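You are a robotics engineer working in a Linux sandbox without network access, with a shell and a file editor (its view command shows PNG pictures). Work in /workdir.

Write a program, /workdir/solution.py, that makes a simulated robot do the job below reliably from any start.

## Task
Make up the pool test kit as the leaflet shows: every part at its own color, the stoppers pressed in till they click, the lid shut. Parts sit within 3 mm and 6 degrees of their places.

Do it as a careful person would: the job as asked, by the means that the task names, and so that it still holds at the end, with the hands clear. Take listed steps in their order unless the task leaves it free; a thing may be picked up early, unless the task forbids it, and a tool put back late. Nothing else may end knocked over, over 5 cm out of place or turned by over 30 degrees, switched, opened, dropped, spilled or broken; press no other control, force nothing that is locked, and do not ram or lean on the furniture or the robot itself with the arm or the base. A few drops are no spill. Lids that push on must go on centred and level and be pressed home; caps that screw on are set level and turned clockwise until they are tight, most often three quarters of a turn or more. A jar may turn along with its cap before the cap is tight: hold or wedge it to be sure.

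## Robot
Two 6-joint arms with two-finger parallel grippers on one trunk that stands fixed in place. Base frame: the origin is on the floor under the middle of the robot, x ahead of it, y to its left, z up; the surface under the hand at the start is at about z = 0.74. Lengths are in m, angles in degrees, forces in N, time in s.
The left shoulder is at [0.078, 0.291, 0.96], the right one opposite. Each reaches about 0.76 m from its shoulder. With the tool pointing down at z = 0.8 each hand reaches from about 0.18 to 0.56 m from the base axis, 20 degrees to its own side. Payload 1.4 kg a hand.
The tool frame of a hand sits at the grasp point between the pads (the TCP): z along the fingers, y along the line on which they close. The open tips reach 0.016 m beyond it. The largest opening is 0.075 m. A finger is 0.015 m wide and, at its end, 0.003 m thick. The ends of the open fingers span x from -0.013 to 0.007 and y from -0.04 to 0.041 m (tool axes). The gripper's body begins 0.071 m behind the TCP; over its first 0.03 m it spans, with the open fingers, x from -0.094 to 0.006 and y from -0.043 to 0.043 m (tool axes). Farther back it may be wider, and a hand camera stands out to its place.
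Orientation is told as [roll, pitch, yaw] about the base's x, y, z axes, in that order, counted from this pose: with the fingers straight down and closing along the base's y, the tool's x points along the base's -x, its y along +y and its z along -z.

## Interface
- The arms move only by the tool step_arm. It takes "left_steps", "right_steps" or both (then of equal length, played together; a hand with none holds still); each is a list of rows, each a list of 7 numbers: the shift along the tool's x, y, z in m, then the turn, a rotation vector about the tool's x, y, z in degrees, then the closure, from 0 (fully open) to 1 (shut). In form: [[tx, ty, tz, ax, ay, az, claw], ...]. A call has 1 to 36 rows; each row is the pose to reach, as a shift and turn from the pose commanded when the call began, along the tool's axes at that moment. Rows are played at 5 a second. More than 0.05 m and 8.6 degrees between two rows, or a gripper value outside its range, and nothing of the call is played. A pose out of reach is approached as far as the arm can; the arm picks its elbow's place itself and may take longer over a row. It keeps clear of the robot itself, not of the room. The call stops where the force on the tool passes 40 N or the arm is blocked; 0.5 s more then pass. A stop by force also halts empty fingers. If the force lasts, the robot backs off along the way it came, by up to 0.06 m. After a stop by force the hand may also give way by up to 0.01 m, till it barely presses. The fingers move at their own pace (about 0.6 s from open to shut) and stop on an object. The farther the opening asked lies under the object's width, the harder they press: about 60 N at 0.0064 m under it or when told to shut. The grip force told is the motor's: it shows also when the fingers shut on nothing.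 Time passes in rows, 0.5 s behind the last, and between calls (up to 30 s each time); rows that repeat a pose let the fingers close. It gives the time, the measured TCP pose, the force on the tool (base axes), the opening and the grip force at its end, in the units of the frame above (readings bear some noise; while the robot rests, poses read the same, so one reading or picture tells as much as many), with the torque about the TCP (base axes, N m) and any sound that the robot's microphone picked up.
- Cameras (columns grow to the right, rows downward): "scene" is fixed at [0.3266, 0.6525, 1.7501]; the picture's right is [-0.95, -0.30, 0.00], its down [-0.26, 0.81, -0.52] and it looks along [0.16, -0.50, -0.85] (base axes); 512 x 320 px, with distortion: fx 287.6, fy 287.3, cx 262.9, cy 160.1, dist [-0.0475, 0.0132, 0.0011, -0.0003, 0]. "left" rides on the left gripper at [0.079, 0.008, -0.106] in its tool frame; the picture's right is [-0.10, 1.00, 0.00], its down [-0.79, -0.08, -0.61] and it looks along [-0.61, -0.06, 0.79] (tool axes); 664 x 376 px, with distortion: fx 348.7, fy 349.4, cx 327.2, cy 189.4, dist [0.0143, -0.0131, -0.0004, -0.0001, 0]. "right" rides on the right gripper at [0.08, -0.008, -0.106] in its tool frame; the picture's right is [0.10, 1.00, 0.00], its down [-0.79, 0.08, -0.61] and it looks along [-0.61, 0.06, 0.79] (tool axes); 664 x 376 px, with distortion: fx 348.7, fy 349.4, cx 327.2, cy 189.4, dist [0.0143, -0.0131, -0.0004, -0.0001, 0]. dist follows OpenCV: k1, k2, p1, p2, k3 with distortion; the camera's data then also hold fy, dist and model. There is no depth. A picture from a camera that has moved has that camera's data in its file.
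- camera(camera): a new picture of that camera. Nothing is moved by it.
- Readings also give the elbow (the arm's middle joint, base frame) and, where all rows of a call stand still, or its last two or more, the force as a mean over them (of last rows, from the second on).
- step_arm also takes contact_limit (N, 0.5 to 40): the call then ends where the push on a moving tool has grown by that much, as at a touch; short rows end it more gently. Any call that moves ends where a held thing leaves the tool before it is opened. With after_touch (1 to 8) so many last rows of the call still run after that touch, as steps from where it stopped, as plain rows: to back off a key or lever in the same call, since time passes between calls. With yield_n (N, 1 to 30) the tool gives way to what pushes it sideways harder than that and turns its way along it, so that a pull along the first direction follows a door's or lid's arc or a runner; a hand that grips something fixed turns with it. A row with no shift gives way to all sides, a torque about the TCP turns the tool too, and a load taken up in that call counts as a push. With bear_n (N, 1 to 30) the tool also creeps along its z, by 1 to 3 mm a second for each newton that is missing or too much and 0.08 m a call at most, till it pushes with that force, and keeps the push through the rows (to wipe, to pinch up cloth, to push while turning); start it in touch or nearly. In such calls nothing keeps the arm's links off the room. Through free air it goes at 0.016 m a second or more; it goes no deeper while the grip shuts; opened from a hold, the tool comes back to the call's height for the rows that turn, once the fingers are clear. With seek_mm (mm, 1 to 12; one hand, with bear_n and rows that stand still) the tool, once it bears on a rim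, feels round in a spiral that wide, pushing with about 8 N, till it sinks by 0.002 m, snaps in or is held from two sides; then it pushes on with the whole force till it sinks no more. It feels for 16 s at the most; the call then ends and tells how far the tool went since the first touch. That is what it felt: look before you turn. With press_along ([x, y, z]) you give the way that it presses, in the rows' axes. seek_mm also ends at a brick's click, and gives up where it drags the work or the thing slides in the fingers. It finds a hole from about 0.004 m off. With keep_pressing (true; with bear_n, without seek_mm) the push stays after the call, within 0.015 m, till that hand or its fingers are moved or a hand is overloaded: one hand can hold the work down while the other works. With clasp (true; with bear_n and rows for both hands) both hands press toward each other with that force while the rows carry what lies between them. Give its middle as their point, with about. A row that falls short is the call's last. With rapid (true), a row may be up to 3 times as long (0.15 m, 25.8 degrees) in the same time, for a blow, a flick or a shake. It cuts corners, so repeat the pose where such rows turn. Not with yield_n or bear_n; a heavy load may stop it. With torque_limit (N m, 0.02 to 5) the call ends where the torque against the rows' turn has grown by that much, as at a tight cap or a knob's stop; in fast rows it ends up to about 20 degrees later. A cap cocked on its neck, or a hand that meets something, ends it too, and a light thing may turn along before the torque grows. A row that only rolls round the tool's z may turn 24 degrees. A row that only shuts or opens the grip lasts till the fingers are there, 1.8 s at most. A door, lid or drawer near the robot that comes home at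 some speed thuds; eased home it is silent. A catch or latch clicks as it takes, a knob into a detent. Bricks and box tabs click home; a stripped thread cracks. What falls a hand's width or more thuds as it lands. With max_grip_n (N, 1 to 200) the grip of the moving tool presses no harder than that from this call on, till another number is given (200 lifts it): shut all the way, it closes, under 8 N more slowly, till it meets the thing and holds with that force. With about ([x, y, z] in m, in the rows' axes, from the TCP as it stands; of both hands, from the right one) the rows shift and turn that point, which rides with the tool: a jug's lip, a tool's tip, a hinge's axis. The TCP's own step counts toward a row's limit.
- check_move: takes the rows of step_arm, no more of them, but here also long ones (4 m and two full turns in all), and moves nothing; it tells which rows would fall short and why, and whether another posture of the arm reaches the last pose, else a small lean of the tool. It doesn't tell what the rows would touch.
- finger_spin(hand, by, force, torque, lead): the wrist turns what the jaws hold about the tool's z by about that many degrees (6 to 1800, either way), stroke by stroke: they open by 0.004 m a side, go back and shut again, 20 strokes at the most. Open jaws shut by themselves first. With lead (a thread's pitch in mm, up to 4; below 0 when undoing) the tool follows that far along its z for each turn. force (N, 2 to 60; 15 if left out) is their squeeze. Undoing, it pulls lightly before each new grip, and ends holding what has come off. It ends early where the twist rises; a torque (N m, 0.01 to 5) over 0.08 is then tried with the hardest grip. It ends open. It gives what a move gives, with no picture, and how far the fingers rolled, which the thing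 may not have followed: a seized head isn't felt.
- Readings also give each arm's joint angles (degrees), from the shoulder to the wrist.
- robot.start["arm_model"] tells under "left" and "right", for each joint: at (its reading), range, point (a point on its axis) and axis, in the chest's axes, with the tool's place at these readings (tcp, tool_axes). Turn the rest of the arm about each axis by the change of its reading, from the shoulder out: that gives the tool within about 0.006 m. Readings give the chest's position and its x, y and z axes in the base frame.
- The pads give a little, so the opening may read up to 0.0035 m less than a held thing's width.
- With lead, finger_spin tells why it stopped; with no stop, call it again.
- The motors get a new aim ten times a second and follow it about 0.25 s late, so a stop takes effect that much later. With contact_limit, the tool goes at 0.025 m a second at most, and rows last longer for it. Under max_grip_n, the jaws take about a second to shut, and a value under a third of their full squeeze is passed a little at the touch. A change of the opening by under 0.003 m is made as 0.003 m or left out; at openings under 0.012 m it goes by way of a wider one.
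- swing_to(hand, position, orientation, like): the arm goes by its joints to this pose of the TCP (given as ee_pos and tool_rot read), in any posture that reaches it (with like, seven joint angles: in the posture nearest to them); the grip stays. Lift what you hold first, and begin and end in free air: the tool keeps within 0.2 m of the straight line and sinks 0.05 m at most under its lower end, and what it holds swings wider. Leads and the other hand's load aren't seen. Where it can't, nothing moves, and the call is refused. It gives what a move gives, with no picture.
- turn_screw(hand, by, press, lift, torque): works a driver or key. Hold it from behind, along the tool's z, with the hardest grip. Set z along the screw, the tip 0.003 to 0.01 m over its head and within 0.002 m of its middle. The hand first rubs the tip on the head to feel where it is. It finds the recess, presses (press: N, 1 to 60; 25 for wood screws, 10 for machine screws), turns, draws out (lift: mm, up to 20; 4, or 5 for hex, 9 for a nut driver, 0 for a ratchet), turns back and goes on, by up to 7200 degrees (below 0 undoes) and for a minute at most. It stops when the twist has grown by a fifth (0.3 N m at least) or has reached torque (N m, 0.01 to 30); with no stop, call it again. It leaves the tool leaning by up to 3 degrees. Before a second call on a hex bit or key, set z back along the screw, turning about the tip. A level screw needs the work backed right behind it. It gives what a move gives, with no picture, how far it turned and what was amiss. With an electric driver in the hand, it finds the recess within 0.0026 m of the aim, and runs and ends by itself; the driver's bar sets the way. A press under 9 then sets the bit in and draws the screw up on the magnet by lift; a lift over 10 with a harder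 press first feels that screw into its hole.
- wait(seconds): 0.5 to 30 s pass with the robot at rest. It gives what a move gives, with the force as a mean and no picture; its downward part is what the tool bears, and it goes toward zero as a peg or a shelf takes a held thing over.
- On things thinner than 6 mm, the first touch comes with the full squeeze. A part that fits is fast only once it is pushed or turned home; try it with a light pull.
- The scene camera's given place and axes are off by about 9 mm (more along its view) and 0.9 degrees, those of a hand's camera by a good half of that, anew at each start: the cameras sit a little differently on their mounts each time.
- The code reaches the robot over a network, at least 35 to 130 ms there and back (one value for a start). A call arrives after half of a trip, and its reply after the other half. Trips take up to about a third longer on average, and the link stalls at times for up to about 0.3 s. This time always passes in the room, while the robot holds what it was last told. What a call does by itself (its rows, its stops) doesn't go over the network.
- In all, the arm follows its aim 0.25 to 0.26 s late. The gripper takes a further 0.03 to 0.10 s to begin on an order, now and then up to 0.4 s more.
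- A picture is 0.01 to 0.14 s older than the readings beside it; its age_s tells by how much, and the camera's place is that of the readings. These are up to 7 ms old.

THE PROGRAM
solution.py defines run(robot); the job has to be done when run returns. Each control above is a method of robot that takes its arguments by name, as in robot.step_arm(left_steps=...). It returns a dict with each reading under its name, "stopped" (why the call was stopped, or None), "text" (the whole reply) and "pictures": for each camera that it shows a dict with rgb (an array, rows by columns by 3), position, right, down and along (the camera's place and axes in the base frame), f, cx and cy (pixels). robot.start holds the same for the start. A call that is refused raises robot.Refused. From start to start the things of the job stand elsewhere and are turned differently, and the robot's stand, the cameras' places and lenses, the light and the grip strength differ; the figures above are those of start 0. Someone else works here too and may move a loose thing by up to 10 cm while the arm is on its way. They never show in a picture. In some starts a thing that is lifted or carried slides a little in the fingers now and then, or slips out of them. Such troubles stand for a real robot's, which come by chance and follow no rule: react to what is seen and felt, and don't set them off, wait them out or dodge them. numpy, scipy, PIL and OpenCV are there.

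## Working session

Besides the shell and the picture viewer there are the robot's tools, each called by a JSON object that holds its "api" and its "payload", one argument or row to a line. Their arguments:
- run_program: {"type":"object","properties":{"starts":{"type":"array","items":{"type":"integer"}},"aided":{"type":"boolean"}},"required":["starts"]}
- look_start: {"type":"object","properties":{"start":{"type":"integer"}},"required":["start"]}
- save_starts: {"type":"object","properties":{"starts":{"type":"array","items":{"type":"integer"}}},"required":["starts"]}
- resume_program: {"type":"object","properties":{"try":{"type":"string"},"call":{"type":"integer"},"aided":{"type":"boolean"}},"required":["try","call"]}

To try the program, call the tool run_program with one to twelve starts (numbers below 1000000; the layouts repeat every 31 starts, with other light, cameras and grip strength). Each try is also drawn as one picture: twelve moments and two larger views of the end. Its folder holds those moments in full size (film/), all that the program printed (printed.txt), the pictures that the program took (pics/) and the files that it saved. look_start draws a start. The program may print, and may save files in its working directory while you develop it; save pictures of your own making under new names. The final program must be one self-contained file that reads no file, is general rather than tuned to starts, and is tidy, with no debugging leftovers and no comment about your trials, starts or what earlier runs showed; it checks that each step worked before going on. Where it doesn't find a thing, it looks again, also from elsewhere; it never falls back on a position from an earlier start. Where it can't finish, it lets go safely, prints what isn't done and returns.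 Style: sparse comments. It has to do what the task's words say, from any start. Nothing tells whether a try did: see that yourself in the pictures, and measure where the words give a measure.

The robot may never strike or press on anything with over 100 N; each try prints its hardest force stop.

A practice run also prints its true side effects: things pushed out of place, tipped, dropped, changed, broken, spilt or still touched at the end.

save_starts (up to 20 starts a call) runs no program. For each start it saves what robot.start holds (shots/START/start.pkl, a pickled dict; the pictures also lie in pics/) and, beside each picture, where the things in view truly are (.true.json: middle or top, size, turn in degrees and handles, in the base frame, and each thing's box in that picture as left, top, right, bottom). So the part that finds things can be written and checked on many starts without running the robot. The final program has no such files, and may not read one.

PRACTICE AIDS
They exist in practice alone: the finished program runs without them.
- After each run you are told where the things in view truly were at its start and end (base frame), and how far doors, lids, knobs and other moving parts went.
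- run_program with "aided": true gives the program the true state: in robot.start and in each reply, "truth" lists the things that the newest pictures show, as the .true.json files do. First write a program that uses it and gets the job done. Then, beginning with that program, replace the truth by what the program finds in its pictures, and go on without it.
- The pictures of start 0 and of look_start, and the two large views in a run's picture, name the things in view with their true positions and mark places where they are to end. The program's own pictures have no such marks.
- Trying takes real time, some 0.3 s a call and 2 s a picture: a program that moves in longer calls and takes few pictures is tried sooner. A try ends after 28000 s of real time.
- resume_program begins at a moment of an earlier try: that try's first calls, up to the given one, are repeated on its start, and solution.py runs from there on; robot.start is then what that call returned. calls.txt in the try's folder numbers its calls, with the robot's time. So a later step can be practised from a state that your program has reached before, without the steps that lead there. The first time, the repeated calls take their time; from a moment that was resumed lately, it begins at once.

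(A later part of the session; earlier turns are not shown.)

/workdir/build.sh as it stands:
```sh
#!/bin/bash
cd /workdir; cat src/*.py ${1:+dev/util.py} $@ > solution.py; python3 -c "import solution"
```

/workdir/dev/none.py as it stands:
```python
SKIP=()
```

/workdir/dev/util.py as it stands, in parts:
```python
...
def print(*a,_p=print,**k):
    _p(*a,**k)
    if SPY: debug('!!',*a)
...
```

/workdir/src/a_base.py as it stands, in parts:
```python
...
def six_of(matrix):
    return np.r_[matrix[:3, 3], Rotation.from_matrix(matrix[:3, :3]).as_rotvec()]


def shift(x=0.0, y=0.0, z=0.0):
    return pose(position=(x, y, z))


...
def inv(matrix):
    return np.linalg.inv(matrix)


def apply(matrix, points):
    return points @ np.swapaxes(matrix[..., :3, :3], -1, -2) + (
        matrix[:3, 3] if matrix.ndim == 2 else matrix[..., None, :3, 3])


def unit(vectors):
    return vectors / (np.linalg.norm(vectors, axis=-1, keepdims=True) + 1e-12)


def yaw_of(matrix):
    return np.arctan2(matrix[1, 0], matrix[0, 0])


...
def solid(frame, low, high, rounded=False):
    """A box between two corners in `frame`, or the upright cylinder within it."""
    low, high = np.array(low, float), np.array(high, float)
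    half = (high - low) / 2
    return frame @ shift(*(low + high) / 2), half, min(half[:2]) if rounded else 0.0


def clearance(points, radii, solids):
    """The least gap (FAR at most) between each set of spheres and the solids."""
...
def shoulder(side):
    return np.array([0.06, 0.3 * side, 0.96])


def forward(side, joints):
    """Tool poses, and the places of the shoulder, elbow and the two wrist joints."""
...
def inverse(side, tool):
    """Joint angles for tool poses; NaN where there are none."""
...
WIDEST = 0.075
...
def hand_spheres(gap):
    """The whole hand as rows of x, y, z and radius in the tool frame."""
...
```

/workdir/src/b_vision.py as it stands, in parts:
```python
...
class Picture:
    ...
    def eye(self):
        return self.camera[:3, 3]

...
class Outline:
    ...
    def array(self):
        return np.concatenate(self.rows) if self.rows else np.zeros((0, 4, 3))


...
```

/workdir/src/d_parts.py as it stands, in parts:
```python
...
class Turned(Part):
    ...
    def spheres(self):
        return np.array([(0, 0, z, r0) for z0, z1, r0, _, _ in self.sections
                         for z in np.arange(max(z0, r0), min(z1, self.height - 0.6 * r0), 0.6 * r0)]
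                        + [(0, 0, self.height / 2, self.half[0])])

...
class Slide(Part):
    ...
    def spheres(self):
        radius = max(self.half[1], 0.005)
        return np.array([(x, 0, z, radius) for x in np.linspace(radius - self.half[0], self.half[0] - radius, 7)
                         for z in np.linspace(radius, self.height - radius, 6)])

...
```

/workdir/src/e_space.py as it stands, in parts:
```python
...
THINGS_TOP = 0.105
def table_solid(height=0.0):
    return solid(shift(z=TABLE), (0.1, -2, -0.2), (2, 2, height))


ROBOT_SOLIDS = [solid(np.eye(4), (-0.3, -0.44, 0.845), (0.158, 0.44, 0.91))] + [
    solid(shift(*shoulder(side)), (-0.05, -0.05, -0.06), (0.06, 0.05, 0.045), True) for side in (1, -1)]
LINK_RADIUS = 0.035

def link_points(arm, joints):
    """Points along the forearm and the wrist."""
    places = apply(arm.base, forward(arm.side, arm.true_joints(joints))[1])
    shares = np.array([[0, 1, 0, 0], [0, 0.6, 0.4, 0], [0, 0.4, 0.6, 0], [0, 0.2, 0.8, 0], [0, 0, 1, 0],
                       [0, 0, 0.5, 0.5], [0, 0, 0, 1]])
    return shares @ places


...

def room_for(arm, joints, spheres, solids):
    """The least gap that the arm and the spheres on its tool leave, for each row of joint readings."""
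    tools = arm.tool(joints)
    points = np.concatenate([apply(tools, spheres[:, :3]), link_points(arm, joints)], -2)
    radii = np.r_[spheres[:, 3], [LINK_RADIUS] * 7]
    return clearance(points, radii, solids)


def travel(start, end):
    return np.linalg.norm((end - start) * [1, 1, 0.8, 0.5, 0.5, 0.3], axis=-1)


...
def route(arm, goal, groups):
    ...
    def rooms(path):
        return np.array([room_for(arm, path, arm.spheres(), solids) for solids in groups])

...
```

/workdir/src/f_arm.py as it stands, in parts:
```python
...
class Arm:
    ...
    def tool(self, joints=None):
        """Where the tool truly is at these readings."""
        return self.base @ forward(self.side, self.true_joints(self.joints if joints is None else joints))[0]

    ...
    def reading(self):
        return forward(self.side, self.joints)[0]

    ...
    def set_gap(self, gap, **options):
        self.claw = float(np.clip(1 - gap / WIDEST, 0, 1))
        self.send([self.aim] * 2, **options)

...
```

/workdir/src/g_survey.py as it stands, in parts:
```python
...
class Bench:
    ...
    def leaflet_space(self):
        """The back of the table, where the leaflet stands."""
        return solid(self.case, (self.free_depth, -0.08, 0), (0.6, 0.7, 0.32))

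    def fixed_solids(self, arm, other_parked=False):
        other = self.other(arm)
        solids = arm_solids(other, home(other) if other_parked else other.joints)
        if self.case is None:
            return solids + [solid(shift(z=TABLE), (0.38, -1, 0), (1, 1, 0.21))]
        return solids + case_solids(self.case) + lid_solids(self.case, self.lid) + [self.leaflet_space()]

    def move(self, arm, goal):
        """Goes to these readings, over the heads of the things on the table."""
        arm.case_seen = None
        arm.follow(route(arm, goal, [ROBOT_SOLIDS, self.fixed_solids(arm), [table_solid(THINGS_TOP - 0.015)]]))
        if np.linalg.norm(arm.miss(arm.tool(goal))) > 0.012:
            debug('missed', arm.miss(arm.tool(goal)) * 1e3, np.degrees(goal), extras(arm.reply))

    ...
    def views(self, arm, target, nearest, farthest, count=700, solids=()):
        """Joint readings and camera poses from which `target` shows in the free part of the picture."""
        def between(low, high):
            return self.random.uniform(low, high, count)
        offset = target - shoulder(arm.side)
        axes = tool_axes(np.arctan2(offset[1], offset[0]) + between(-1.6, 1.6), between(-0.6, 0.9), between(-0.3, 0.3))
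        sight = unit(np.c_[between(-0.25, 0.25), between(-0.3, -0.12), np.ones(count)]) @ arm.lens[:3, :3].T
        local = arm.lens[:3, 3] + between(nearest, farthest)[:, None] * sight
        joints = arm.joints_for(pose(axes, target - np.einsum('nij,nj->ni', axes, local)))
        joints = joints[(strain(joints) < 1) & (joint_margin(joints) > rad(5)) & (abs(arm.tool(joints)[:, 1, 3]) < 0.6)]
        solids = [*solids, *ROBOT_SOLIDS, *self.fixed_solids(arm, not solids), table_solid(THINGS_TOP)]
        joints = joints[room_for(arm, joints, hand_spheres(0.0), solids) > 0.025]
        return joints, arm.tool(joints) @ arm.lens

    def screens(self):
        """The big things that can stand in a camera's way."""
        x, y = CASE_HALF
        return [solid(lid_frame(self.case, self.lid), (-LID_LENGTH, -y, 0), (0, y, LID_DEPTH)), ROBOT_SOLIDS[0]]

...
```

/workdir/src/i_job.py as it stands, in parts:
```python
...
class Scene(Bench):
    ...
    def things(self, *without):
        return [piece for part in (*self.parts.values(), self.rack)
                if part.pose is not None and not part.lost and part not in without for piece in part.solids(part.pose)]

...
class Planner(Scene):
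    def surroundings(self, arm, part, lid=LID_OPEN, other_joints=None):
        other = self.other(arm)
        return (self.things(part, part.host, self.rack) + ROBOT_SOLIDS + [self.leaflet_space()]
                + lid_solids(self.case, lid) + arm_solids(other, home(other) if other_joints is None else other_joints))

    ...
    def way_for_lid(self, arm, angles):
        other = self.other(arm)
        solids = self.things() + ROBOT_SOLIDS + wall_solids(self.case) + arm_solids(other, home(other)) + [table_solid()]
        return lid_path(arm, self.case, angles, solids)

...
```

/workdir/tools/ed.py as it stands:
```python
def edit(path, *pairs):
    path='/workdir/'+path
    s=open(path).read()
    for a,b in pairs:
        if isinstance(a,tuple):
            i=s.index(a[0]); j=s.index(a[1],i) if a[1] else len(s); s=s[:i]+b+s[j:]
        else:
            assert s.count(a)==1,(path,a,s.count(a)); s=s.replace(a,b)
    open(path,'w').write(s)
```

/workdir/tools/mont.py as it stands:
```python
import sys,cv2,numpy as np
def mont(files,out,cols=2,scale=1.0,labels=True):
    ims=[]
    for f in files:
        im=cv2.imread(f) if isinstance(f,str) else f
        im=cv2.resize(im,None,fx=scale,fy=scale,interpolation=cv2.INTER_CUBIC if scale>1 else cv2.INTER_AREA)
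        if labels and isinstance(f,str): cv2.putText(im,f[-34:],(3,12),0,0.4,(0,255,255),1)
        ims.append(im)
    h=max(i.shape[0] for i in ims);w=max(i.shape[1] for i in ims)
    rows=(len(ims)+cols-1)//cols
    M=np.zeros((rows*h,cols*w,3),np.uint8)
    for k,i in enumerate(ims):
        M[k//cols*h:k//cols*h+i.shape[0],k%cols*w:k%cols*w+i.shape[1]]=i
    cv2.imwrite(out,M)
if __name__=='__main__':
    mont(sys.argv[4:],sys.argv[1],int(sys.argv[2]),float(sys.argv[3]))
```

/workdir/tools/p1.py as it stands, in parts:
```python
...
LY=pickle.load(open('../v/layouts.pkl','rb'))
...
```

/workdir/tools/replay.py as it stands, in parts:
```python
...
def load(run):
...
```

```bash
cd /workdir && cat src/d_parts.py
```

```text
# ---------------------------------------------------------------- the parts

# Each paint's log red and log blue over green, and its usual log brightness, with the plate as white.
PAINTS = {
    'black': (0.04, -0.03, 3.85), 'blue': (-0.43, 0.55, 5.0), 'brown': (0.4, -0.38, 4.6),
    'green': (-0.72, -0.53, 4.9), 'orange': (0.64, -0.85, 5.25), 'pink': (0.56, 0.19, 5.25),
    'purple': (0.39, 0.66, 4.95), 'red': (1.05, -0.1, 5.15), 'yellow': (0.19, -1.25, 5.25),
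    'teal': (-0.79, -0.02, 4.9), 'grey': (0.04, -0.04, 4.75), 'white': (0.03, -0.04, 5.25),
    'tab': (-0.25, 0.4, 4.8), 'clear': (-0.01, -0.03, 5.25),
    'glaring red': (0.42, 0.0, 5.6), 'glaring yellow': (0.05, -0.4, 5.8)}


def likeness(logs, paint):
    paint = np.asarray(paint, np.float32)
    u, v = logs[..., 0] - logs[..., 1], logs[..., 2] - logs[..., 1]
    depth = np.hypot(paint[..., 0], paint[..., 1])
    share = np.clip((u * paint[..., 0] + v * paint[..., 1]) / depth ** 2, 0.6, 1.12)
    tint = ((u - share * paint[..., 0]) ** 2 + (v - share * paint[..., 1]) ** 2) / (0.06 + 0.06 * depth) ** 2
    brightest = np.maximum(np.maximum(logs[..., 0], logs[..., 1]), logs[..., 2])
    light = np.maximum(abs(brightest - paint[..., 2]) - 0.4 - np.minimum(depth, 0.7) / 2, 0) / 0.2
    return np.exp(-0.5 * (tint + light ** 2))


def edge_rating(inside, outside, contrast, paints):
    telling = np.clip(np.hypot(paints[..., 0], paints[..., 1]) / 0.4, 0.2, 0.9)
    return likeness(inside, paints) * (1 - telling * likeness(outside, paints)) * contrast / (contrast + 0.15)


def paint_edge(logs, centres, paints):
    """Rates steps at which an edge's own paint gives way to anything else."""
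    contrast = np.linalg.norm(logs[:, centres + 3] - logs[:, centres - 3], axis=2)
    return edge_rating(logs[:, centres - 6], logs[:, centres + 6], contrast, paints[:, None])


class Part:
    """A loose part; its frame lies in the middle of its underside, z up."""

    round, stands, clicks, snug = True, True, False, False
    foot, squeeze, weight, most_lean = 0.0, 40, 0.1, rad(4.5)
    skews, glares = (), (False,)
    # How far above its seat it may be let go, and the cost of that.
    drops = ((0.0, 0), (0.011, 2.5))

    def __init__(self, name):
        self.name, self.pose = name, None
        self.lost, self.sought, self.sunk, self.placed = True, False, False, False
        self.host = self.seat = None
        self.faint = 0.08 * (name in ('white', 'tube', 'black', 'block'))

    def stances(self, spacing=10):
        """The ways it can rest on the table."""
        yaws = rad(np.arange(0, 360, spacing))
        upright = [standing(0, 0, yaw, self.foot) for yaw in ([0] if self.round else yaws)]
        lying = [standing(0, 0, yaw, self.half[1]) @ pose(turn([roll, 0, 0])) @ shift(z=-self.height / 2)
                 for yaw in yaws for roll in rad([90] if self.round else [90, -90])]
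        return upright, lying


class Turned(Part):
    """A round part made of sections: bottom, top, bottom radius and top radius in mm, and paint."""

    def __init__(self, name, sections, holds, weight=0.1):
        super().__init__(name)
        self.weight = weight
        self.holds = [(0, (0, 0, height * MM), width * MM, cost) for height, width, cost in holds]
        self.sections = [(*np.array(section[:4]) * MM, section[4]) for section in sections]
        self.height = self.sections[-1][1]
        self.half = np.full(2, max(section[2] for section in self.sections))
        painted = [s for s in self.sections if s[4] not in (None, 'clear') and s[1] - s[0] > 0.005]
        self.probes = [(0.6 * (s[2] + s[3]) / 2 * np.array([x, y, 0]) + (s[0] + s[1]) / 2 * UP, s[4])
                       for s in painted for x, y in ((1, 0), (0, 1), (-1, 0), (0, -1))]

    def solids(self, frame):
        return [solid(frame, (-r0, -r0, z0), (r0, r0, z1), True) for z0, z1, r0, _, _ in self.sections]

    def spheres(self):
        return np.array([(0, 0, z, r0) for z0, z1, r0, _, _ in self.sections
                         for z in np.arange(max(z0, r0), min(z1, self.height - 0.6 * r0), 0.6 * r0)]
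                        + [(0, 0, self.height / 2, self.half[0])])

    def outline(self, eye, spacing, glare):
        outline, distance, bearing = Outline(), np.hypot(*eye[:2]) + 1e-6, np.arctan2(eye[1], eye[0])

        def ring(angles):
            return np.c_[np.cos(bearing + angles), np.sin(bearing + angles), 0 * angles]

        for k, (z0, z1, r0, r1, paint) in enumerate(self.sections):
            if paint is None:
                continue
            slope = (r1 - r0) / (z1 - z0)
            limit = np.arccos(np.clip((r0 + slope * (eye[2] - z0)) / distance, -1, 1))
            if 0.3 < limit < 2.8:
                for out in ring(np.array([limit, -limit])):
                    outline.line(r0 * out + z0 * UP, r1 * out + z1 * UP, out, PAINTS[paint], spacing)
            count = int(2 * np.pi * r0 / spacing / 1.5)
            angles = (np.arange(count) + 0.5) / count * 2 * np.pi - np.pi
            for z, radius, way, beside in ((z0, r0, -1, k - 1), (z1, r1, 1, k + 1)):
                other = self.sections[beside] if 0 <= beside < len(self.sections) else None
                joined = other is not None and other[2 + (way < 0)] > radius - 0.0015
                if way * (eye[2] - z) > 0 and not joined:
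                    out = ring(angles[abs(angles) > limit + 0.1])
                    outline.add(radius * out + z * UP, np.cross(UP, out), out, PAINTS[paint])
                elif not (joined and (other[4] == paint or paint == 'clear')):
                    out = ring(angles[abs(angles) < limit - 0.25])
                    outline.add(radius * out + z * UP, np.cross(UP, out), way * UP, PAINTS[paint])
        rows = outline.array()
        wider = [solid(np.eye(4), (-s[2], -s[2], s[0]), (s[2], s[2], s[1]), True) for s in self.sections]
        shown = np.ones(len(rows), bool)
        for piece, section in zip(wider, self.sections):
            narrower = np.hypot(*rows[:, 0, :2].T) < section[2] - 0.002
            beyond = (rows[:, 0, 2] - section[0]) * (eye[2] - section[0]) < 1e-9
            shown &= ~(narrower & beyond) | unhidden(eye, rows[:, 0], [piece])
        return rows[shown]


def rectangle(outline, middle, first, second, paint, spacing, sides=(0, 1, 2, 3)):
    """Adds sides of the rectangle middle ± first ± second, in the order +first, -first, +second, -second."""
    middle, first, second = (np.array(v, float) * MM for v in (middle, first, second))
    for side in sides:
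        out, along = [(first, second), (-first, second), (second, first), (-second, first)][side]
        outline.line(middle + out - along, middle + out + along, unit(out), PAINTS[paint], spacing)


def box_edges(outline, eye, half, height, paint, spacing):
    """Adds the edges of a box that stand out against what lies behind it."""
    half, middle = np.r_[half, height / 2], height / 2 * UP
    for a, b in ((0, 1), (0, 2), (1, 2)):
        for sa, sb in itertools.product((1, -1), repeat=2):
            first, second, along = sa * np.eye(3)[a], sb * np.eye(3)[b], np.eye(3)[3 - a - b] * half
            if ((eye - middle) @ first > half[a]) != ((eye - middle) @ second > half[b]):
                point = middle + (first + second) * half
                outline.line(point - along, point + along, unit(first + second), PAINTS[paint], spacing)


class Slide(Part):
    round, foot, height, half = False, 0.006, 0.088, np.array([0.011, 0.002])
    stands, snug, squeeze = False, True, 60
    drops = (0.006, 0), (0.014, 1), (0.022, 2), (0.03, 3.5)
    holds = [(yaw, (0, 0, 0.08), 0.004, 0) for yaw in (0, 180)] + [(yaw, (0, 0, 0.08), 0.022, 1) for yaw in (90, -90)]

    def __init__(self, paint):
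        super().__init__(f'{paint} slide')
        self.paint = paint
        self.probes = [(np.array([x, 0, z]), paint) for x in (-0.008, 0, 0.008) for z in (0.034, 0.074)]

    def solids(self, frame):
        return [solid(frame, (*-self.half, 0), (*self.half, self.height))]

    def spheres(self):
        radius = max(self.half[1], 0.005)
        return np.array([(x, 0, z, radius) for x in np.linspace(radius - self.half[0], self.half[0] - radius, 7)
                         for z in np.linspace(radius, self.height - radius, 6)])

    def outline(self, eye, spacing, glare):
        outline = Outline()
        box_edges(outline, eye, self.half, self.height, self.paint, spacing)
        return outline.array()


class Tab(Slide):
    """The only part of the clear lid that shows well."""

    height, half = 0.004, np.array([0.0095, 0.025])
    place = shift(-0.1755, 0, 0.008)


class Block(Slide):
    """The clear comparator block, its yellow end toward +x."""

    foot, height, half, weight = 0.0, 0.08, np.array([0.056, 0.014]), 2.2
    stands, snug, drops = True, False, ((0.0, 0),)
    skews, glares = (12, -12, 24, -24, 36, -36), (False, True)
    holds = [(yaw, (x, 0, 0.068), 0.028, abs(x) / 0.015) for yaw in (0, 180) for x in (0, -0.02, 0.02, -0.04, 0.04)]

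    def __init__(self):
        Part.__init__(self, 'block')
        self.probes = [(np.array([sign * x, y, 0.078]), paint) for sign, paint in ((1, 'yellow'), (-1, 'red'))
                       for x in (0.008, 0.022, 0.036, 0.05) for y in (-0.0125, 0.0125)]

    def outline(self, eye, spacing, glare):
        outline = Outline()
        for (x, paint), y in itertools.product(((29, 'yellow'), (-29, 'red')), (1, -1)):
            side, top = y * eye[1] > self.half[1], eye[2] > self.height
            if side:
                rectangle(outline, (x, 14 * y, 73), (27, 0, 0), (0, 0, 7), paint, spacing,
                          (0, 1, 3, 2)[:4 - (top and not glare)])
            if top:
                rectangle(outline, (x, 12 * y, 80), (27, 0, 0), (0, 2 * y, 0), 'glaring ' * glare + paint, spacing,
                          (0, 1, 3, 2)[:4 - side])
        return outline.array()


class Rack(Part):
    """The stand, known by the stirrer and the slides that are still in it."""

    round, height, half = False, 0.025, np.array([0.076, 0.021])

    def __init__(self, parts):
        super().__init__('rack')
        self.members = {parts[name]: shift(x, 0, parts[name].foot)
                        for name, x in (('stirrer', 0.05), ('red slide', 0), ('yellow slide', -0.05))}

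    @property
    def probes(self):
        return [(apply(place, point), paint) for part, place in self.members.items() for point, paint in part.probes]

    solids = Slide.solids

    def outline(self, eye, spacing, glare):
        rows = np.concatenate([part.outline(eye - place[:3, 3], spacing, glare) + np.outer([1, 0, 0, 0], place[:3, 3])
                               for part, place in self.members.items()])
        return rows[rows[:, 0, 2] > self.height + 0.002]


def bottle(name):
    return Turned(name, [(0, 5.2, 13, 13, None), (5.2, 49, 13.2, 13.2, name), (49, 58.3, 13, 10.4, None),
                         (58.3, 71, 10.4, 10.4, name), (71, 83, 10.4, 8.45, name), (83, 85, 8.45, 7.2, name)],
                  [(42, 26, 0), (66, 21, 2.5)], 0.4)


def large_bottle(name):
    if name == 'white':
        body = [(0, 1, 17, 18, name), (1, 64, 18, 18, name), (64, 67, 18, 16, name), (67, 70.7, 16, 12.8, None)]
    else:
        body = [(0, 7, 18, 18, None), (7, 61.4, 18, 18, name), (61.4, 70.7, 18, 12.8, None)]
    return Turned(name, body + [(70.7, 83, 12.8, 12.8, name), (83, 94, 12.8, 10.9, name), (94, 96, 10.9, 9.3, name)],
                  [(49, 36, 0), (78, 26, 2.5)], 1.05)


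def stopper(paint):
    radius = 12.9 if paint == 'teal' else 12
    part = Turned(f'{paint} stopper', [(0, 7.5, radius - 4, radius - 4, paint), (7.5, 20.8, radius, radius, paint),
                                       (20.8, 22, radius, radius - 1.2, paint)], [(20, 2 * radius, 0), (23, 2 * radius, 0.8)])
    part.clicks, part.snug, part.squeeze, part.drops, part.most_lean = True, True, 60, ((0.0, 0),), rad(12)
    return part


def make_parts():
    """All parts, in the leaflet's order."""
    stirrer = Turned('stirrer', [(0, 65, 3.8, 3.8, 'grey'), (65, 70, 3.8, 6.8, 'grey'), (70, 91, 6.8, 6.8, 'grey')], [(82, 14, 0)])
    stirrer.foot, stirrer.stands, stirrer.snug, stirrer.squeeze = 0.006, False, True, 60
    stirrer.drops, stirrer.most_lean = ((0.0, 0),), rad(2.4)
    tube = Turned('tube', [(0, 51.5, 12.5, 12.5, 'clear'), (51.5, 65.3, 12.6, 12.6, 'teal'), (65.3, 75, 12.5, 12.5, 'clear'),
                           (75, 76, 12.3, 12.3, 'white')], [(64, 25, 0)])
    parts = [*map(bottle, ('yellow', 'black', 'orange', 'red')), *map(large_bottle, ('white', 'brown')),
             *map(bottle, ('purple', 'blue', 'green', 'pink')), stirrer, tube, stopper('teal'), Block(),
             Slide('yellow'), Slide('red'), stopper('yellow'), stopper('red')]
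    parts = {part.name: part for part in parts}
    for name, part in parts.items():
        well = {'stirrer': 'grey', 'tube': 'teal'}.get(name, name)
        if well in WELLS:
            part.seat, part.depth = shift(*well_centre(well, FLOOR)), PLATE - FLOOR
    block = parts['block']
    block.seat, block.depth = standing(*POCKET, rad(-90), FLOOR), POCKET_TOP - FLOOR
    for name, host, x, z in (('teal stopper', 'tube', 0, 68), ('yellow slide', 'block', 14.5, 8),
                             ('red slide', 'block', -14.5, 8), ('yellow stopper', 'block', 40, 72),
                             ('red stopper', 'block', -40, 72)):
        part = parts[name]
        part.host, part.seat, part.depth = parts[host], shift(x * MM, 0, z * MM), parts[host].height - z * MM
        part.depth -= 0.0015 * part.clicks
    return parts


def visible_outline(part, frame, picture, solids, spacing=0.002, glare=False):
    outline = part.outline(apply(inv(frame), picture.eye), spacing, glare)
    return outline[unhidden(picture.eye, apply(frame, outline[:, 0]), solids)]


def fit_part(picture, part, prior, spread, solids=(), ladders=WIDE_AND_NARROW, hidden=None):
    slack = np.hypot(0.3, 0.2 * MM * picture.focal[0] / np.linalg.norm(picture.eye - prior[:3, 3]))
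    return best_fit(Fit(picture, prior, spread, lambda frame: visible_outline(part, frame, picture, solids, glare=glare),
                        paint_edge, hidden, reaches, slack) for reaches in ladders for glare in part.glares)


def view_quality(picture, part, frame, solids):
    points = apply(frame, np.array([point for point, _ in part.probes]))
    shown = picture.shows(picture.project(points))
    if not shown.any():
        return 0.0
    shown &= unhidden(picture.eye, points, solids)
    return shown.mean() ** 2 * min(0.3 / np.linalg.norm(picture.eye - points[0]), 1.2) ** 2


def edge_scores(picture, part, frame, moves, solids):
    """How well the part's edges show for each of these small moves, and how much this picture counts."""
    outline = visible_outline(part, frame, picture, solids, 0.005)
    points = apply(frame, outline[:, 0])
    pixels = picture.project(points)
    out = picture.project(points + 1e-3 * outline[:, 2] @ frame[:3, :3].T) - pixels
    normals = unit((picture.project(points + 1e-3 * outline[:, 1] @ frame[:3, :3].T) - pixels)[:, ::-1] * [-1, 1])
    usable = picture.shows(pixels)
    if usable.sum() < 6:
        return np.zeros(len(moves)), 0.0
    distance = np.linalg.norm(picture.eye - frame[:3, 3])
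    reach = np.clip(0.002 * picture.focal[0] / distance, 1.5, 5)
    across = (normals * np.sign((normals * out).sum(1, keepdims=True)) * reach)[usable]
    pixels = picture.project(points[usable] + moves[:, None])
    inside, outside = (log_colour(picture.colours(pixels + sign * across)) for sign in (-1, 1))
    rating = edge_rating(inside, outside, np.linalg.norm(outside - inside, axis=-1), outline[usable, 3])
    return rating.mean(1), usable.mean() ** 2 * min(0.3 / distance, 1.5) ** 2


def edge_grain(picture):
    """At each pixel the edge's doubled direction, as long as the edge is strong for its surroundings."""
    gy, gx = np.gradient(cv2.GaussianBlur(log_colour(picture.rgb), (0, 0), 0.8), axis=(0, 1))
    strength = np.sqrt((gx * gx + gy * gy).sum(2, keepdims=True)) + 1e-6
    grain = cv2.GaussianBlur(np.dstack([(gx * gx - gy * gy).sum(2), 2 * (gx * gy).sum(2)]) / strength, (0, 0), 1.2)
    return grain / (cv2.GaussianBlur(strength, (0, 0), 10)[..., None] + 0.008)


class Search:
    """Finds parts in a stretch of the table from several pictures."""

    CELL = 0.004

    def __init__(self, pictures, low, high, screens):
        self.pictures, self.screens = pictures, screens
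        self.xs, self.ys = (np.arange(a, b, self.CELL) for a, b in zip(low, high))
        self.levels, self.votes = {}, {}

    def cells(self, height):
        return np.stack(np.broadcast_arrays(self.xs[:, None], self.ys, TABLE + height), -1)

    def level(self, height):
        """For each picture: the cells at this height that it shows, their colours and their weights."""
        if height not in self.levels:
            cells = self.cells(height).reshape(-1, 3)
            self.levels[height] = []
            for picture in self.pictures:
                pixels = picture.project(cells)
                shown = np.flatnonzero(picture.shows(pixels))
                shown = shown[unhidden(picture.eye, cells[shown], self.screens)]
                weight = np.minimum(0.3 / np.linalg.norm(cells[shown] - picture.eye, axis=1), 1) ** 2
                self.levels[height].append((shown.astype(np.int32), picture.colours(pixels[shown]).astype(np.float16),
                                            weight.astype(np.float16)))
        return self.levels[height]

    def vote(self, paint, height):
        key = paint, 0.013 * round(height / 0.013)
        if key not in self.votes:
            total, weights = np.zeros((2, len(self.xs) * len(self.ys)), np.float32)
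            for shown, colours, weight in self.level(key[1]):
                total[shown] += weight * likeness(log_colour(colours), PAINTS[paint])
                weights[shown] += weight
            self.votes[key] = (total / (weights + 0.15)).reshape(len(self.xs), -1)
        return self.votes[key]

    def paint_votes(self, part, stance):
        total = 0
        for point, paint in part.probes:
            x, y, z = apply(stance, point)
            votes = self.vote(paint, z)
            total = total + cv2.warpAffine(votes, np.array([[1, 0, -y / self.CELL], [0, 1, -x / self.CELL]]),
                                           votes.shape[::-1])
        return total / len(part.probes)

    def shape_votes(self, part):
        """How well the flanks and rims of an upright round part stand out from the clutter, at each cell."""
        flanks = [(z, np.interp(z, (z0, z1), (r0, r1))) for z0, z1, r0, r1, paint in part.sections if paint
                  for z in np.arange(z0 + 0.005, z1, 0.012)]
        rims = [(0, part.sections[0][2]), part.sections[-3][::2][:2], (part.height, -part.sections[-1][3])]
        total, weights = np.zeros((2, len(self.xs) * len(self.ys)), np.float32)
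        for picture, (shown, _, weight) in zip(self.pictures, self.level(0.039)):
            cells, grain = self.cells(0.0).reshape(-1, 3)[shown], edge_grain(picture)
            nearer = unit((picture.eye - cells) * [1, 1, 0])
            x, y = unit(picture.project(cells + part.height * UP) - picture.project(cells)).T

            def upright(edges, way):
                ratings = [sample(grain, picture.project(cells + z * UP + radius * way)) for z, radius in edges]
                return np.clip((np.array(ratings) * np.c_[y * y - x * x, -2 * x * y]).sum(-1), -0.6, 0.6).mean(0)

            if len(shown):
                sides = np.minimum(*(upright(flanks, np.cross(sign * UP, nearer)) for sign in (1, -1)))
                total[shown] += weight * (sides - 0.5 * upright(rims, nearer) + 0.1)
                weights[shown] += weight
        return np.maximum(total / (weights + 0.15), 0).reshape(len(self.xs), -1)

    def guesses(self, part, stances, count, taken, by_shape):
        maps = np.array([self.paint_votes(part, stance) for stance in stances])
        if by_shape:
            maps = np.sqrt(maps) * self.shape_votes(part)
        best, which = np.max(maps, 0), np.argmax(maps, 0)
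        best = best - 0.7 * cv2.GaussianBlur(best, (0, 0), 0.03 / self.CELL)
        best[clearance(self.cells(0.02)[..., None, :], 0.0, taken) < 0.004] = 0
        for _ in range(count):
            i, j = np.unravel_index(best.argmax(), best.shape)
            if best[i, j] > 0.05:
                yield shift(self.xs[i], self.ys[j], TABLE) @ stances[which[i, j]]
            cv2.circle(best, (int(j), int(i)), 5, 0, -1)

    def settle(self, part, frame, turning):
        """Moves a guess to where the part's edges show best; gives the score and the pose."""
        middle = apply(frame, part.height / 2 * UP)
        pictures = sorted(self.pictures, key=lambda picture: -view_quality(picture, part, frame, self.screens))[:6]
        for span, swing in ((0.006, 0), (0.003, 5)):
            moves = np.array([(x, y, 0) for x in np.linspace(-span, span, 5) for y in np.linspace(-span, span, 5)])
            results = []
            for angle in rad([0, swing, -swing] if swing and turning else [0]):
                turned = shift(*middle) @ standing(0, 0, angle, 0) @ shift(*-middle) @ frame
                scores, weights = zip(*(edge_scores(p, part, turned, moves, self.screens) for p in pictures))
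                scores = np.dot(weights, scores) / (sum(weights) + 0.1)
                results.append((scores.max(), shift(*moves[scores.argmax()]) @ turned))
            score, frame = max(results, key=lambda result: result[0])
        return score, frame

    def confirm(self, part, frame):
        """The share of the part's edges that the best pictures show, and the pose that they agree on."""
        qualities = np.array([view_quality(picture, part, frame, self.screens) for picture in self.pictures])
        total, information, pull = 0, np.diag(np.r_[[0.01] * 3, [0.1] * 3] ** -2), np.zeros(6)
        for k in np.argsort(-qualities)[:4]:
            if qualities[k] > 0:
                fit = fit_part(self.pictures[k], part, frame, np.r_[[0.004] * 3, [0.03] * 3], self.screens, [(10, 5, 2.5)])
                total += qualities[k] * fit.share
                weight = fit.share ** 2 * inv(inv(fit.information) + covariance(sigmas(3, 1.1)))
                information, pull = information + weight, pull + weight @ six_of(inv(frame) @ fit.pose)
        moved = frame @ step(np.linalg.solve(information, pull)) @ inv(frame)
        middle = apply(frame, part.height / 2 * UP)
        change = standing(*apply(moved, middle)[:2], yaw_of(moved), 0) @ shift(*-middle[:2])
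        return total / (np.sort(qualities)[-4:].sum() + 0.05), change @ frame

    def find(self, part, taken, lying=False):
        """The likeliest poses of the part outside the taken solids, each with its share of edges found."""
        by_shape = part.name == 'white' and not lying
        count = 5 if by_shape else 30 if part.name in ('white', 'stirrer') else 8
        guesses = self.guesses(part, part.stances()[lying], count, taken, by_shape)
        settled = sorted((self.settle(part, guess, lying or not part.round) for guess in guesses), key=lambda r: -r[0])
        results = []
        for score, frame in settled:
            if score > 0.4 * settled[0][0] and len(results) < 5 and all(
                    np.linalg.norm(frame[:3, 3] - other[:3, 3]) > 0.012 for _, other in results):
                results.append(self.confirm(part, frame))
        return sorted(results, key=lambda result: -result[0])
```

```bash
cd /workdir/tools && cat > pr4.py <<'EOF'
from replay import *
D,free=pickle.load(open('../v/probe.pkl','rb'))
T=np.array([d[0] for d in D+free]);nb=len(D)
pl=forward(-1,inverse(-1,T))[1];ok=np.isfinite(pl).all((1,2))
T,pl,isb=T[ok],pl[ok],(np.arange(len(ok))<nb)[ok]
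def model(x):
    # few spheres: tips, finger middles, rail corners, body, camera
    s=[(x[0],sg*x[1],x[2],x[3]) for sg in(1,-1)]+[(x[4],sg*x[5],x[6],x[7]) for sg in(1,-1)]+[(x[8],sg*x[9],x[10],x[11]) for sg in(1,-1)]+[(x[12],sg*x[13],x[14],x[15]) for sg in(1,-1)]
    s=np.array(s)
    mids=[(s[a]+s[b])/2 for a,b in((0,2),(1,3),(2,4),(3,5),(4,6),(5,7),(4,5),(6,7),(2,6),(3,7))]
    return np.r_[s,mids,[(x[16],0,x[17],x[18]),(x[19],0,x[20],x[21]),((x[19]+x[8])/2,0,x[20],x[22])]]
x0=np.r_[0,.04,.01,.005, -.008,.045,-.03,.012, -.005,.045,-.07,.013, -.08,.045,-.07,.013, -.044,-.12,.04, .086,-.114,.015,.007,
  .04,.05, .80,.85,.43,.16, .07,.95,.06,.04]
def gaps(x):
    sp=model(x);pts=np.concatenate([apply(T,sp[:,:3]),pl[:,[3,2]]],1);r=np.r_[sp[:,3],x[23:25]]
    lo,hi=np.array((-1,-x[27],x[25])),np.array((x[28],x[27],x[26]))
    d=np.maximum(lo-pts,pts-hi);slab=np.linalg.norm(np.maximum(d,0),axis=-1)+np.minimum(d.max(-1),0)
    a=np.hypot(pts[...,0]-x[31],pts[...,1]+.3)-x[29];b=pts[...,2]-x[30]
    col=np.hypot(np.maximum(a,0),np.maximum(b,0))+np.minimum(np.maximum(a,b),0)
    col=np.where(pts[...,2]>.85,col,1)
    u=unit(pl[:,1]-pl[:,0])[:,None];w=pts-pl[:,:1];t=np.clip((w*u).sum(-1,keepdims=True),0,.264)
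    up=np.linalg.norm(w-t*u,axis=-1)-x[32];up[:,-2:]=1
    return np.stack([slab,col,up])-r,pts
def res(x):
    g=gaps(x)[0].min((0,2));g=np.where(isb,g,np.minimum(g,0));return np.r_[g*1e3,(x-x0)*150]
r=least_squares(res,x0,loss='soft_l1',f_scale=1.5,x_scale=.01)
e=r.fun[:len(T)];print(round(r.cost),np.percentile(e[isb],[0,1,5,25,50,75,95,99,100]),np.percentile(e[~isb],[0,2,10]))
print(model(r.x)[[0,2,4,6,-3,-2,-1]]*1e3,r.x[23:]*1e3)
G,pts=gaps(r.x)
import collections;print(collections.Counter(np.unravel_index(G[:,k].argmin(),G[:,k].shape)[0] for k in np.flatnonzero(isb)),collections.Counter(int(np.unravel_index(G[:,k].argmin(),G[:,k].shape)[1]) for k in np.flatnonzero(isb)))
for k in np.argsort(-abs(e))[:12]:
    w,i=np.unravel_index(G[:,k].argmin(),G[:,k].shape);print(round(e[k]),isb[k],T[k,:3,3]*1e3//1,'z',T[k,:3,2],w,i,pts[k,i]*1e3//1,'q',np.degrees(inverse(-1,T[k])).round())
EOF
python3 pr4.py | cut -c1-260
```

```text
684 [-8.89 -6.44 -3.9  -1.08  0.05  1.16  5.88  9.29 13.22] [-10.63  -6.17   0.  ]
[[   0.79   37.7    15.13    3.38]
 [  -8.89   33.68  -24.32   17.61]
 [  -2.92   52.05  -58.08   11.02]
 [ -81.13   47.8   -61.92   16.6 ]
 [ -44.      0.   -120.     40.  ]
 [  82.91    0.   -119.15   15.09]
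 [  39.99    0.   -119.15    2.55]] [ 39.14  50.   793.03 857.45 433.19 166.52  48.39 955.28  83.04  51.12]
Counter({np.int64(0): 342, np.int64(1): 14, np.int64(2): 14}) Counter({19: 90, 6: 40, 4: 36, 0: 32, 5: 30, 8: 23, 1: 19, 2: 15, 9: 15, 16: 15, 7: 11, 3: 10, 10: 9, 11: 8, 13: 7, 17: 4, 12: 4, 21: 2})
13 True [ 136. -492.  874.] z [ 0.02 -0.44 -0.9 ] 2 19 [ 131. -365.  944.] q [-64. -25.  59.  31. -10.  21.]
-11 False [ 134. -432.  792.] z [-0.31  0.38 -0.87] 0 8 [ 166. -414.  794.] q [-56.  31.  36.  51.  -3.  -5.]
10 True [ 242. -412.  866.] z [ 0.3  -0.78 -0.55] 0 19 [ 190. -277.  862.] q [ -2. -30.  75.  15. -50.  53.]
10 True [ 225. -511.  820.] z [ 0.17 -0.66 -0.73] 0 19 [ 191. -373.  851.] q [-42.  -7.  70. -11. -22.  26.]
10 True [ 237. -510.  847.] z [ 0.25 -0.74 -0.62] 0 19 [ 191. -373.  856.] q [-38. -15.  74. -15. -26.  22.]
-9 False [ 219. -353.  885.] z [ 0.15 -0.34 -0.93] 1 6 [ 135. -283.  912.] q [ 19. -30.  65.  53. -22. -96.]
9 True [ 275. -463.  805.] z [ 0.41 -0.55 -0.72] 0 19 [ 190. -349.  834.] q [-30.  -3.  74. -22. -16.  17.]
9 True [ 253. -204.  769.] z [ 0.22 -0.38 -0.9 ] 0 19 [190. -94. 840.] q [ 35.  12.  57.  24. -26.  96.]
-9 True [ 181. -388.  862.] z [ 0.07 -0.02 -1.  ] 2 19 [  94. -364.  975.] q [-32. -16.  55.  47.   1. -17.]
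9 True [ 199. -510.  793.] z [ 0.04 -0.49 -0.87] 0 19 [ 190. -380.  856.] q [-51.   2.  63.   0. -16.  32.]
9 True [ 232. -519.  774.] z [ 0.18 -0.56 -0.81] 0 19 [ 190. -389.  821.] q [-46.  10.  67. -19. -15.  21.]
8 True [ 265. -183.  770.] z [ 0.21 -0.25 -0.94] 0 19 [189. -93. 855.] q [ 33.  13.  54.  21. -19.  82.]
```

```bash
cd /workdir/tools && cat > pr5.py <<'EOF'
from replay import *
D,free=pickle.load(open('../v/probe.pkl','rb'))
T=np.array([d[0] for d in D+free]);nb=len(D)
pl=forward(-1,inverse(-1,T))[1];ok=np.isfinite(pl).all((1,2))
T,pl,isb=T[ok],pl[ok],(np.arange(len(ok))<nb)[ok]
sp=hand_spheres(.075)
def gaps(x):
    B=[solid(np.eye(4),(-.3,-x[0],x[1]),(x[2],x[0],x[3])),solid(shift(*shoulder(-1)),(x[4]-x[5],-x[5],-.11),(x[4]+x[5],x[5],x[6]),True)]
    pts=np.concatenate([apply(T,sp[:,:3]),pl[:,[3,2]]],1)
    return clearance(pts,np.r_[sp[:,3],.04,.05],B)
for x in ([.433,.795,.166,.855,.02,.05,.03],[.433,.796,.167,.854,.02,.053,.02],[.435,.796,.167,.854,.02,.056,.0],[.435,.796,.167,.854,.025,.052,.01]):
    g=gaps(np.array(x))*1e3;print(x,np.percentile(g[isb],[0,1,5,25,50,75,95,99,100]),np.percentile(g[~isb],[0,2,10]))
for k in np.argsort(-g*isb)[:8]: print(round(g[k]),T[k,:3,3]*1e3//1,'z',T[k,:3,2],apply(T[k],sp[-1,:3])*1e3//1,'q',np.degrees(inverse(-1,T[k])).round())
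EOF
python3 pr5.py | cut -c1-260
```

```text
[0.433, 0.795, 0.166, 0.855, 0.02, 0.05, 0.03] [-12.91 -12.38  -7.99  -1.17   0.44   1.93   4.06   5.63  11.91] [-11.95  -6.8   -0.33]
[0.433, 0.796, 0.167, 0.854, 0.02, 0.053, 0.02] [-15.41 -12.15  -9.59  -2.03  -0.42   1.09   3.56   5.13   8.91] [-14.95  -5.8   -0.46]
[0.435, 0.796, 0.167, 0.854, 0.02, 0.056, 0.0] [-18.41 -12.99  -8.99  -2.11  -0.42   1.08   3.64   5.22   5.91] [-17.95  -5.8   -0.99]
[0.435, 0.796, 0.167, 0.854, 0.025, 0.052, 0.01] [-19.37 -13.56  -9.35  -2.34  -0.43   0.99   3.56   5.13   6.86] [-14.6   -5.8   -1.03]
7 [ 136. -492.  874.] z [ 0.02 -0.44 -0.9 ] [ 131. -364.  938.] q [-64. -25.  59.  31. -10.  21.]
6 [ 189. -208.  876.] z [-0.1  -0.07 -0.99] [ 133. -252.  999.] q [36. -3. 43. 56. -0. -1.]
5 [ 303. -231.  768.] z [ 0.63 -0.42 -0.65] [ 184. -152.  778.] q [ 37.  15.  68. -14. -46.  62.]
5 [230.  20. 808.] z [ 0.14  0.28 -0.95] [179. -85. 890.] q [62. 24. 26. 22.  1. -2.]
5 [ 242. -412.  866.] z [ 0.3  -0.78 -0.55] [ 191. -279.  857.] q [ -2. -30.  75.  15. -50.  53.]
5 [ 237. -510.  847.] z [ 0.25 -0.74 -0.62] [ 192. -375.  850.] q [-38. -15.  74. -15. -26.  22.]
5 [ 225. -511.  820.] z [ 0.17 -0.66 -0.73] [ 191. -375.  845.] q [-42.  -7.  70. -11. -22.  26.]
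5 [194. -98. 874.] z [-0.04 -0.03 -1.  ] [ 137. -154.  992.] q [54. 11. 28. 54.  0. 10.]
```

```bash
cd /workdir/tools && cat > e.py <<'EOF'
from ed import edit
edit('src/e_space.py',
(("ROBOT_SOLIDS = [","LINK_RADIUS = 0.035"),'''CROSSBAR = solid(np.eye(4), (-0.3, -0.425, 0.808), (0.155, 0.425, 0.845))
KEEP_OUT = [solid(np.eye(4), (-0.3, -0.437, 0.794), (0.169, 0.437, 0.856))] + [
    solid(shift(*shoulder(side)), (-0.037, -0.057, -0.11), (0.077, 0.057, 0.005), True) for side in (1, -1)]
'''),
(("def room_for(","def travel("),'''def gap_to(arm, joints, spheres, solids):
    """The least gap that the arm and the spheres on its tool leave, for each row of joint readings."""
    points = np.concatenate([apply(arm.tool(joints), spheres[:, :3]), link_points(arm, joints)], -2)
    return clearance(points, np.r_[spheres[:, 3], [LINK_RADIUS] * 7], solids)


def gap_to_body(arm, joints):
    """The robot keeps off its own body by its readings, and as if the hand were open."""
    (tools, places), spheres = forward(arm.side, joints), hand_spheres(WIDEST)
    points = np.concatenate([apply(tools, spheres[:, :3]), places[..., 2:, :]], -2)
    return clearance(points, np.r_[spheres[:, 3], 0.05, 0.04], KEEP_OUT)


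def room_for(arm, joints, spheres, solids):
    return np.minimum(gap_to(arm, joints, spheres, solids), gap_to_body(arm, joints))


'''),
("return np.array([room_for(arm, path, arm.spheres(), solids) for solids in groups])",
 "return np.array([gap_to_body(arm, path)] + [gap_to(arm, path, arm.spheres(), solids) for solids in groups])"))
edit('src/g_survey.py',
("[ROBOT_SOLIDS, self.fixed_solids(arm), [table_solid(THINGS_TOP - 0.015)]]","[[CROSSBAR], self.fixed_solids(arm), [table_solid(THINGS_TOP - 0.015)]]"),
("[*solids, *ROBOT_SOLIDS, *self.fixed_solids","[*solids, *self.fixed_solids"),
("ROBOT_SOLIDS[0]]","CROSSBAR]"))
edit('src/i_job.py',
("+ ROBOT_SOLIDS + [self.leaflet_space()]","+ [CROSSBAR, self.leaflet_space()]"),
("self.things() + ROBOT_SOLIDS + wall_solids","self.things() + wall_solids"))
EOF
python3 e.py && cd .. && grep -n ROBOT_SOLIDS src/*.py; ./build.sh dev/none.py && cd tools && nproc && (for k in 0 1 2 3; do python3 p1.py $(seq $k 4 19) > /tmp/p1_$k.txt 2>&1 & done; wait; cat /tmp/p1_?.txt | sort -n | cut -c1-600)
```

```text
2
           ~~^^^
           ~~^^^
    case,T=LY[s];j=Job(types.SimpleNamespace(start=st));j.case=case
    case,T=LY[s];j=Job(types.SimpleNamespace(start=st));j.case=case
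    j=setup(s);t=time.time();o=f'{s}: '
    j=setup(s);t=time.time();o=f'{s}: '
  File "/workdir/tools/p1.py", line 28, in <module>
  File "/workdir/tools/p1.py", line 28, in <module>
  File "/workdir/tools/p1.py", line 6, in setup
  File "/workdir/tools/p1.py", line 6, in setup
0: block [r 6.1+1.0+0.2 t50 w28 SKEW]; lid [0, 115] 95 s
KeyError: 11
KeyError: 12
Traceback (most recent call last):
Traceback (most recent call last):
1: block [r 5.3+0.5+0.1 t40 w28 SKEW][l 0.3+0.0+0.2 t25 w28]; lid [0, 0] 163 s
2: yellow slide [r 5.8+1.2+1.2 t55 w4 LID drop14]; lid [0, 0] 93 s
3: yellow [l 6.2+0.8+0.3 t45 w26 LID]; tube [r 5.0+0.0+0.0 t30 w25 LID]; block [r 11.3+1.7+0.6 t-10 w28 SKEW][r 0.3+0.0+0.2 t15 w28]; lid [10, 10] 158 s
4: lid [0, 0] 75 s
5: tube [r 5.5+0.0+0.0 t25 w25 LID]; lid [0, 0] 91 s
6: block [r 5.1+1.8+0.0 t65 w28 SKEW][l 0.3+0.0+0.3 t15 w28]; lid [0, 0] 118 s
7: yellow [l 5.5+0.8+0.3 t45 w26 LID]; lid [10, 10] 115 s
8: brown [r 5.2+0.8+2.1 t45 w36 LID]; lid [0, 0] 91 s
9: pink [l 5.4+1.2+0.4 t55 w26 LID]; lid [10, 10] 79 s
10: purple [l 5.3+1.0+0.2 t50 w26 LID]; lid [0, 0] 69 s
13: block NONE(inf); lid [10, 10] 31 s
14: block [r 12.6+3.1+0.7 t65 w28 LID SKEW][l 0.2+0.0+0.3 t15 w28]; lid [0, 0] 56 s
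17: block [r 12.2+2.6+0.1 t55 w28 LID SKEW][l 0.3+0.0+0.2 t25 w28]; lid [0, 0] 51 s
18: brown [r 2.9+4.0+0.5 t60 w26]; block [r 0.2+3.7+1.6 t50 w28][l 0.4+0.0+0.3 t15 w28]; lid [10, 10] 53 s
```

```bash
cd /workdir/tools && cat > t1.py <<'EOF'
from p1 import *
print(sorted(LY))
for s in sorted(LY):
    case,T=LY[s];b=T.get('block')
    print(s,'case',case[:2,3],round(np.degrees(yaw_of(case))),'block',None if b is None else (b[:2,3],round(np.degrees(yaw_of(b)))),'minx',min((round(t[0,3],3),n) for n,t in T.items()))
EOF
python3 t1.py; ls ../shots; ls ../shots/13 ../shots/13/pics
```

```text
[0, 1, 2, 3, 4, 5, 6, 7, 8, 9, 10, 13, 14, 15, 16, 17, 18, 19]
0 case [0.49 0.12] -1 block (array([ 0.69, -0.12]), -107) minx (np.float64(0.323), 'purple')
1 case [ 0.44 -0.07] 0 block (array([ 0.63, -0.36]), -76) minx (np.float64(0.268), 'brown')
2 case [0.44 0.07] 0 block (array([ 0.42, -0.22]), 78) minx (np.float64(0.277), 'black')
3 case [0.33 0.03] 3 block (array([ 0.2 , -0.27]), -79) minx (np.float64(0.187), 'purple')
4 case [0.5  0.03] 0 block (array([ 0.45, -0.22]), -21) minx (np.float64(0.332), 'tube')
5 case [ 0.44 -0.02] -1 block (array([ 0.39, -0.26]), -94) minx (np.float64(0.275), 'pink')
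6 case [0.48 0.04] 2 block (array([ 0.65, -0.21]), 84) minx (np.float64(0.34), 'red stopper')
7 case [ 0.38 -0.03] -2 block (array([ 0.4, -0.5]), -169) minx (np.float64(0.213), 'teal stopper')
8 case [ 0.49 -0.08] 0 block (array([ 0.56, -0.53]), -160) minx (np.float64(0.365), 'white')
9 case [ 0.33 -0.03] -1 block (array([ 0.34, -0.48]), -57) minx (np.float64(0.192), 'tube')
10 case [ 0.44 -0.02] 1 block (array([ 0.3 , -0.14]), -111) minx (np.float64(0.304), 'block')
13 case [ 0.35 -0.02] -2 block (array([ 0.19, -0.11]), -99) minx (np.float64(0.192), 'pink')
14 case [0.48 0.03] 0 block (array([ 0.77, -0.13]), -27) minx (np.float64(0.314), 'yellow stopper')
15 case [ 0.52 -0.04] -8 block (array([ 0.68, -0.33]), -174) minx (np.float64(0.337), 'red stopper')
16 case [ 0.44 -0.01] -2 block (array([ 0.69, -0.4 ]), 13) minx (np.float64(0.259), 'red stopper')
17 case [ 0.44 -0.08] -1 block (array([ 0.7, -0.2]), -19) minx (np.float64(0.286), 'red stopper')
18 case [0.4  0.12] -1 block (array([ 0.44, -0.32]), 36) minx (np.float64(0.205), 'pink')
19 case [0.48 0.07] -1 block (array([ 0.36, -0.36]), -13) minx (np.float64(0.36), 'block')
0
1
10
11
12
13
14
15
16
17
18
19
2
3
4
5
6
7
8
9
../shots/13:
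pics
start.pkl

../shots/13/pics:
000_left.json
000_left.png
000_left.true.json
000_right.json
000_right.png
000_right.true.json
000_scene.json
000_scene.png
000_scene.true.json
```

{"api": "look_start", "payload": {
  "start": 13
}}

```text
time_s: 0.0
left_ee_pos: [0.2728, 0.0245, 0.9885]
left_tool_rot: [-0.1, -0.3, -0.2]
left_contact_force: [-0.2, 0.0, -0.3]
left_torque: [-0.02, -0.02, 0.03]
left_finger_gap: 0.075
left_grip_force: 0.1
left_joint angles: [47.1, 23.3, 0.0, 74.4, 82.0, 90.2, 46.9]
left_elbow: [0.145, 0.209, 1.202]
right_ee_pos: [0.3333, -0.211, 0.963]
right_tool_rot: [0.3, 0.2, 0.0]
right_contact_force: [-0.5, -0.3, -0.2]
right_torque: [0.03, -0.01, 0.03]
right_finger_gap: 0.075
right_grip_force: 0.0
right_joint angles: [15.5, 12.7, 0.0, 94.3, 73.0, 89.7, 15.5]
right_elbow: [0.135, -0.279, 1.2179]
chest position: [-0.0001, -0.0001, 0.96]
chest axes: [[1.0, 0.0, 0.0], [0.0, 1.0, 0.0], [0.0, 0.0, 1.0]]
pictures: runs/029_start13/pics/000_scene.png, runs/029_start13/pics/000_right.png, runs/029_start13/pics/000_left.png
```

```bash
cd /workdir/tools && cat > t1.py <<'EOF'
from p1 import *
case,T=LY[13]
for n,t in T.items(): print(n,t[:3,3]*1e3//1,round(np.degrees(yaw_of(t))))
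EOF
python3 t1.py
```

```text
green [403. 194. 740.] -156
red [340. 168. 740.] -16
purple [196. 175. 740.] 0
yellow [445. 249. 740.] 0
black [210.  39. 740.] -165
blue [547. 231. 740.] 139
pink [192. 103. 740.] -79
orange [228. 263. 740.] -128
brown [ 575. -254.  740.] 6
white [ 609. -356.  740.] -47
block [ 194. -114.  740.] -99
red slide [ 398. -318.  740.] -92
yellow slide [ 400. -268.  740.] -92
tube [ 423. -517.  740.] 158
stirrer [ 398. -368.  740.] -92
red stopper [ 324. -425.  740.] -109
```

View /workdir/runs/029_start13/pics/000_scene.png

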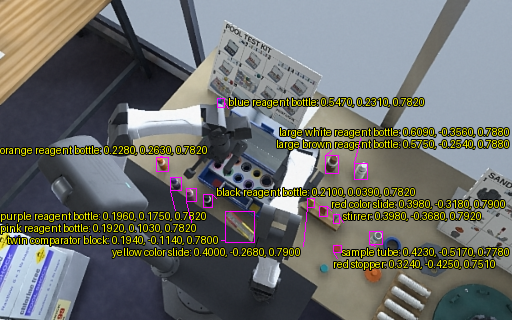

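```bash
cd /workdir && cat > dev/x9.py <<'EOF'
def run(robot):
    import re
    a=Arm(robot,'right');out={}
    P=pickle.load(open('/workdir/runs/028_start0/probe.pkl','rb'))
    def short(t):
        m=re.search(r"short: row (\d+) \(row \d+: the arm would meet the robot's body; short by ([\d.]+) m and ([\d.]+) deg",t)
        return float(m[2]) if m else 0. if 'every row' in t else None
    pick=[p for p in P if short(p[4]['text']) and abs(p[0][0,1])>.6 and p[0][2,3]<.84][:14]
    for gap in (.075,.035,0.):
        a.set_gap(gap);here=a.reading();res=[]
        for A,B,claw,n,r in pick:
            mid=[forward(-1,k)[0] for k in np.linspace(a.joints,inverse(-1,shift(z=.12)@A),4)[1:]]
            if not np.isfinite(mid).all(): mid=[]
            rows=[six_of(inv(here)@Q) for Q in (*mid,A,B)]
            rows=[[*map(float,r[:3]),*map(float,np.degrees(r[3:])),float(a.claw)] for r in rows]
            res.append(short(robot.check_move(right_steps=rows)['text']))
        print(gap,a.gap,res)
EOF
./build.sh dev/x9.py
```

```text
(no output)
```

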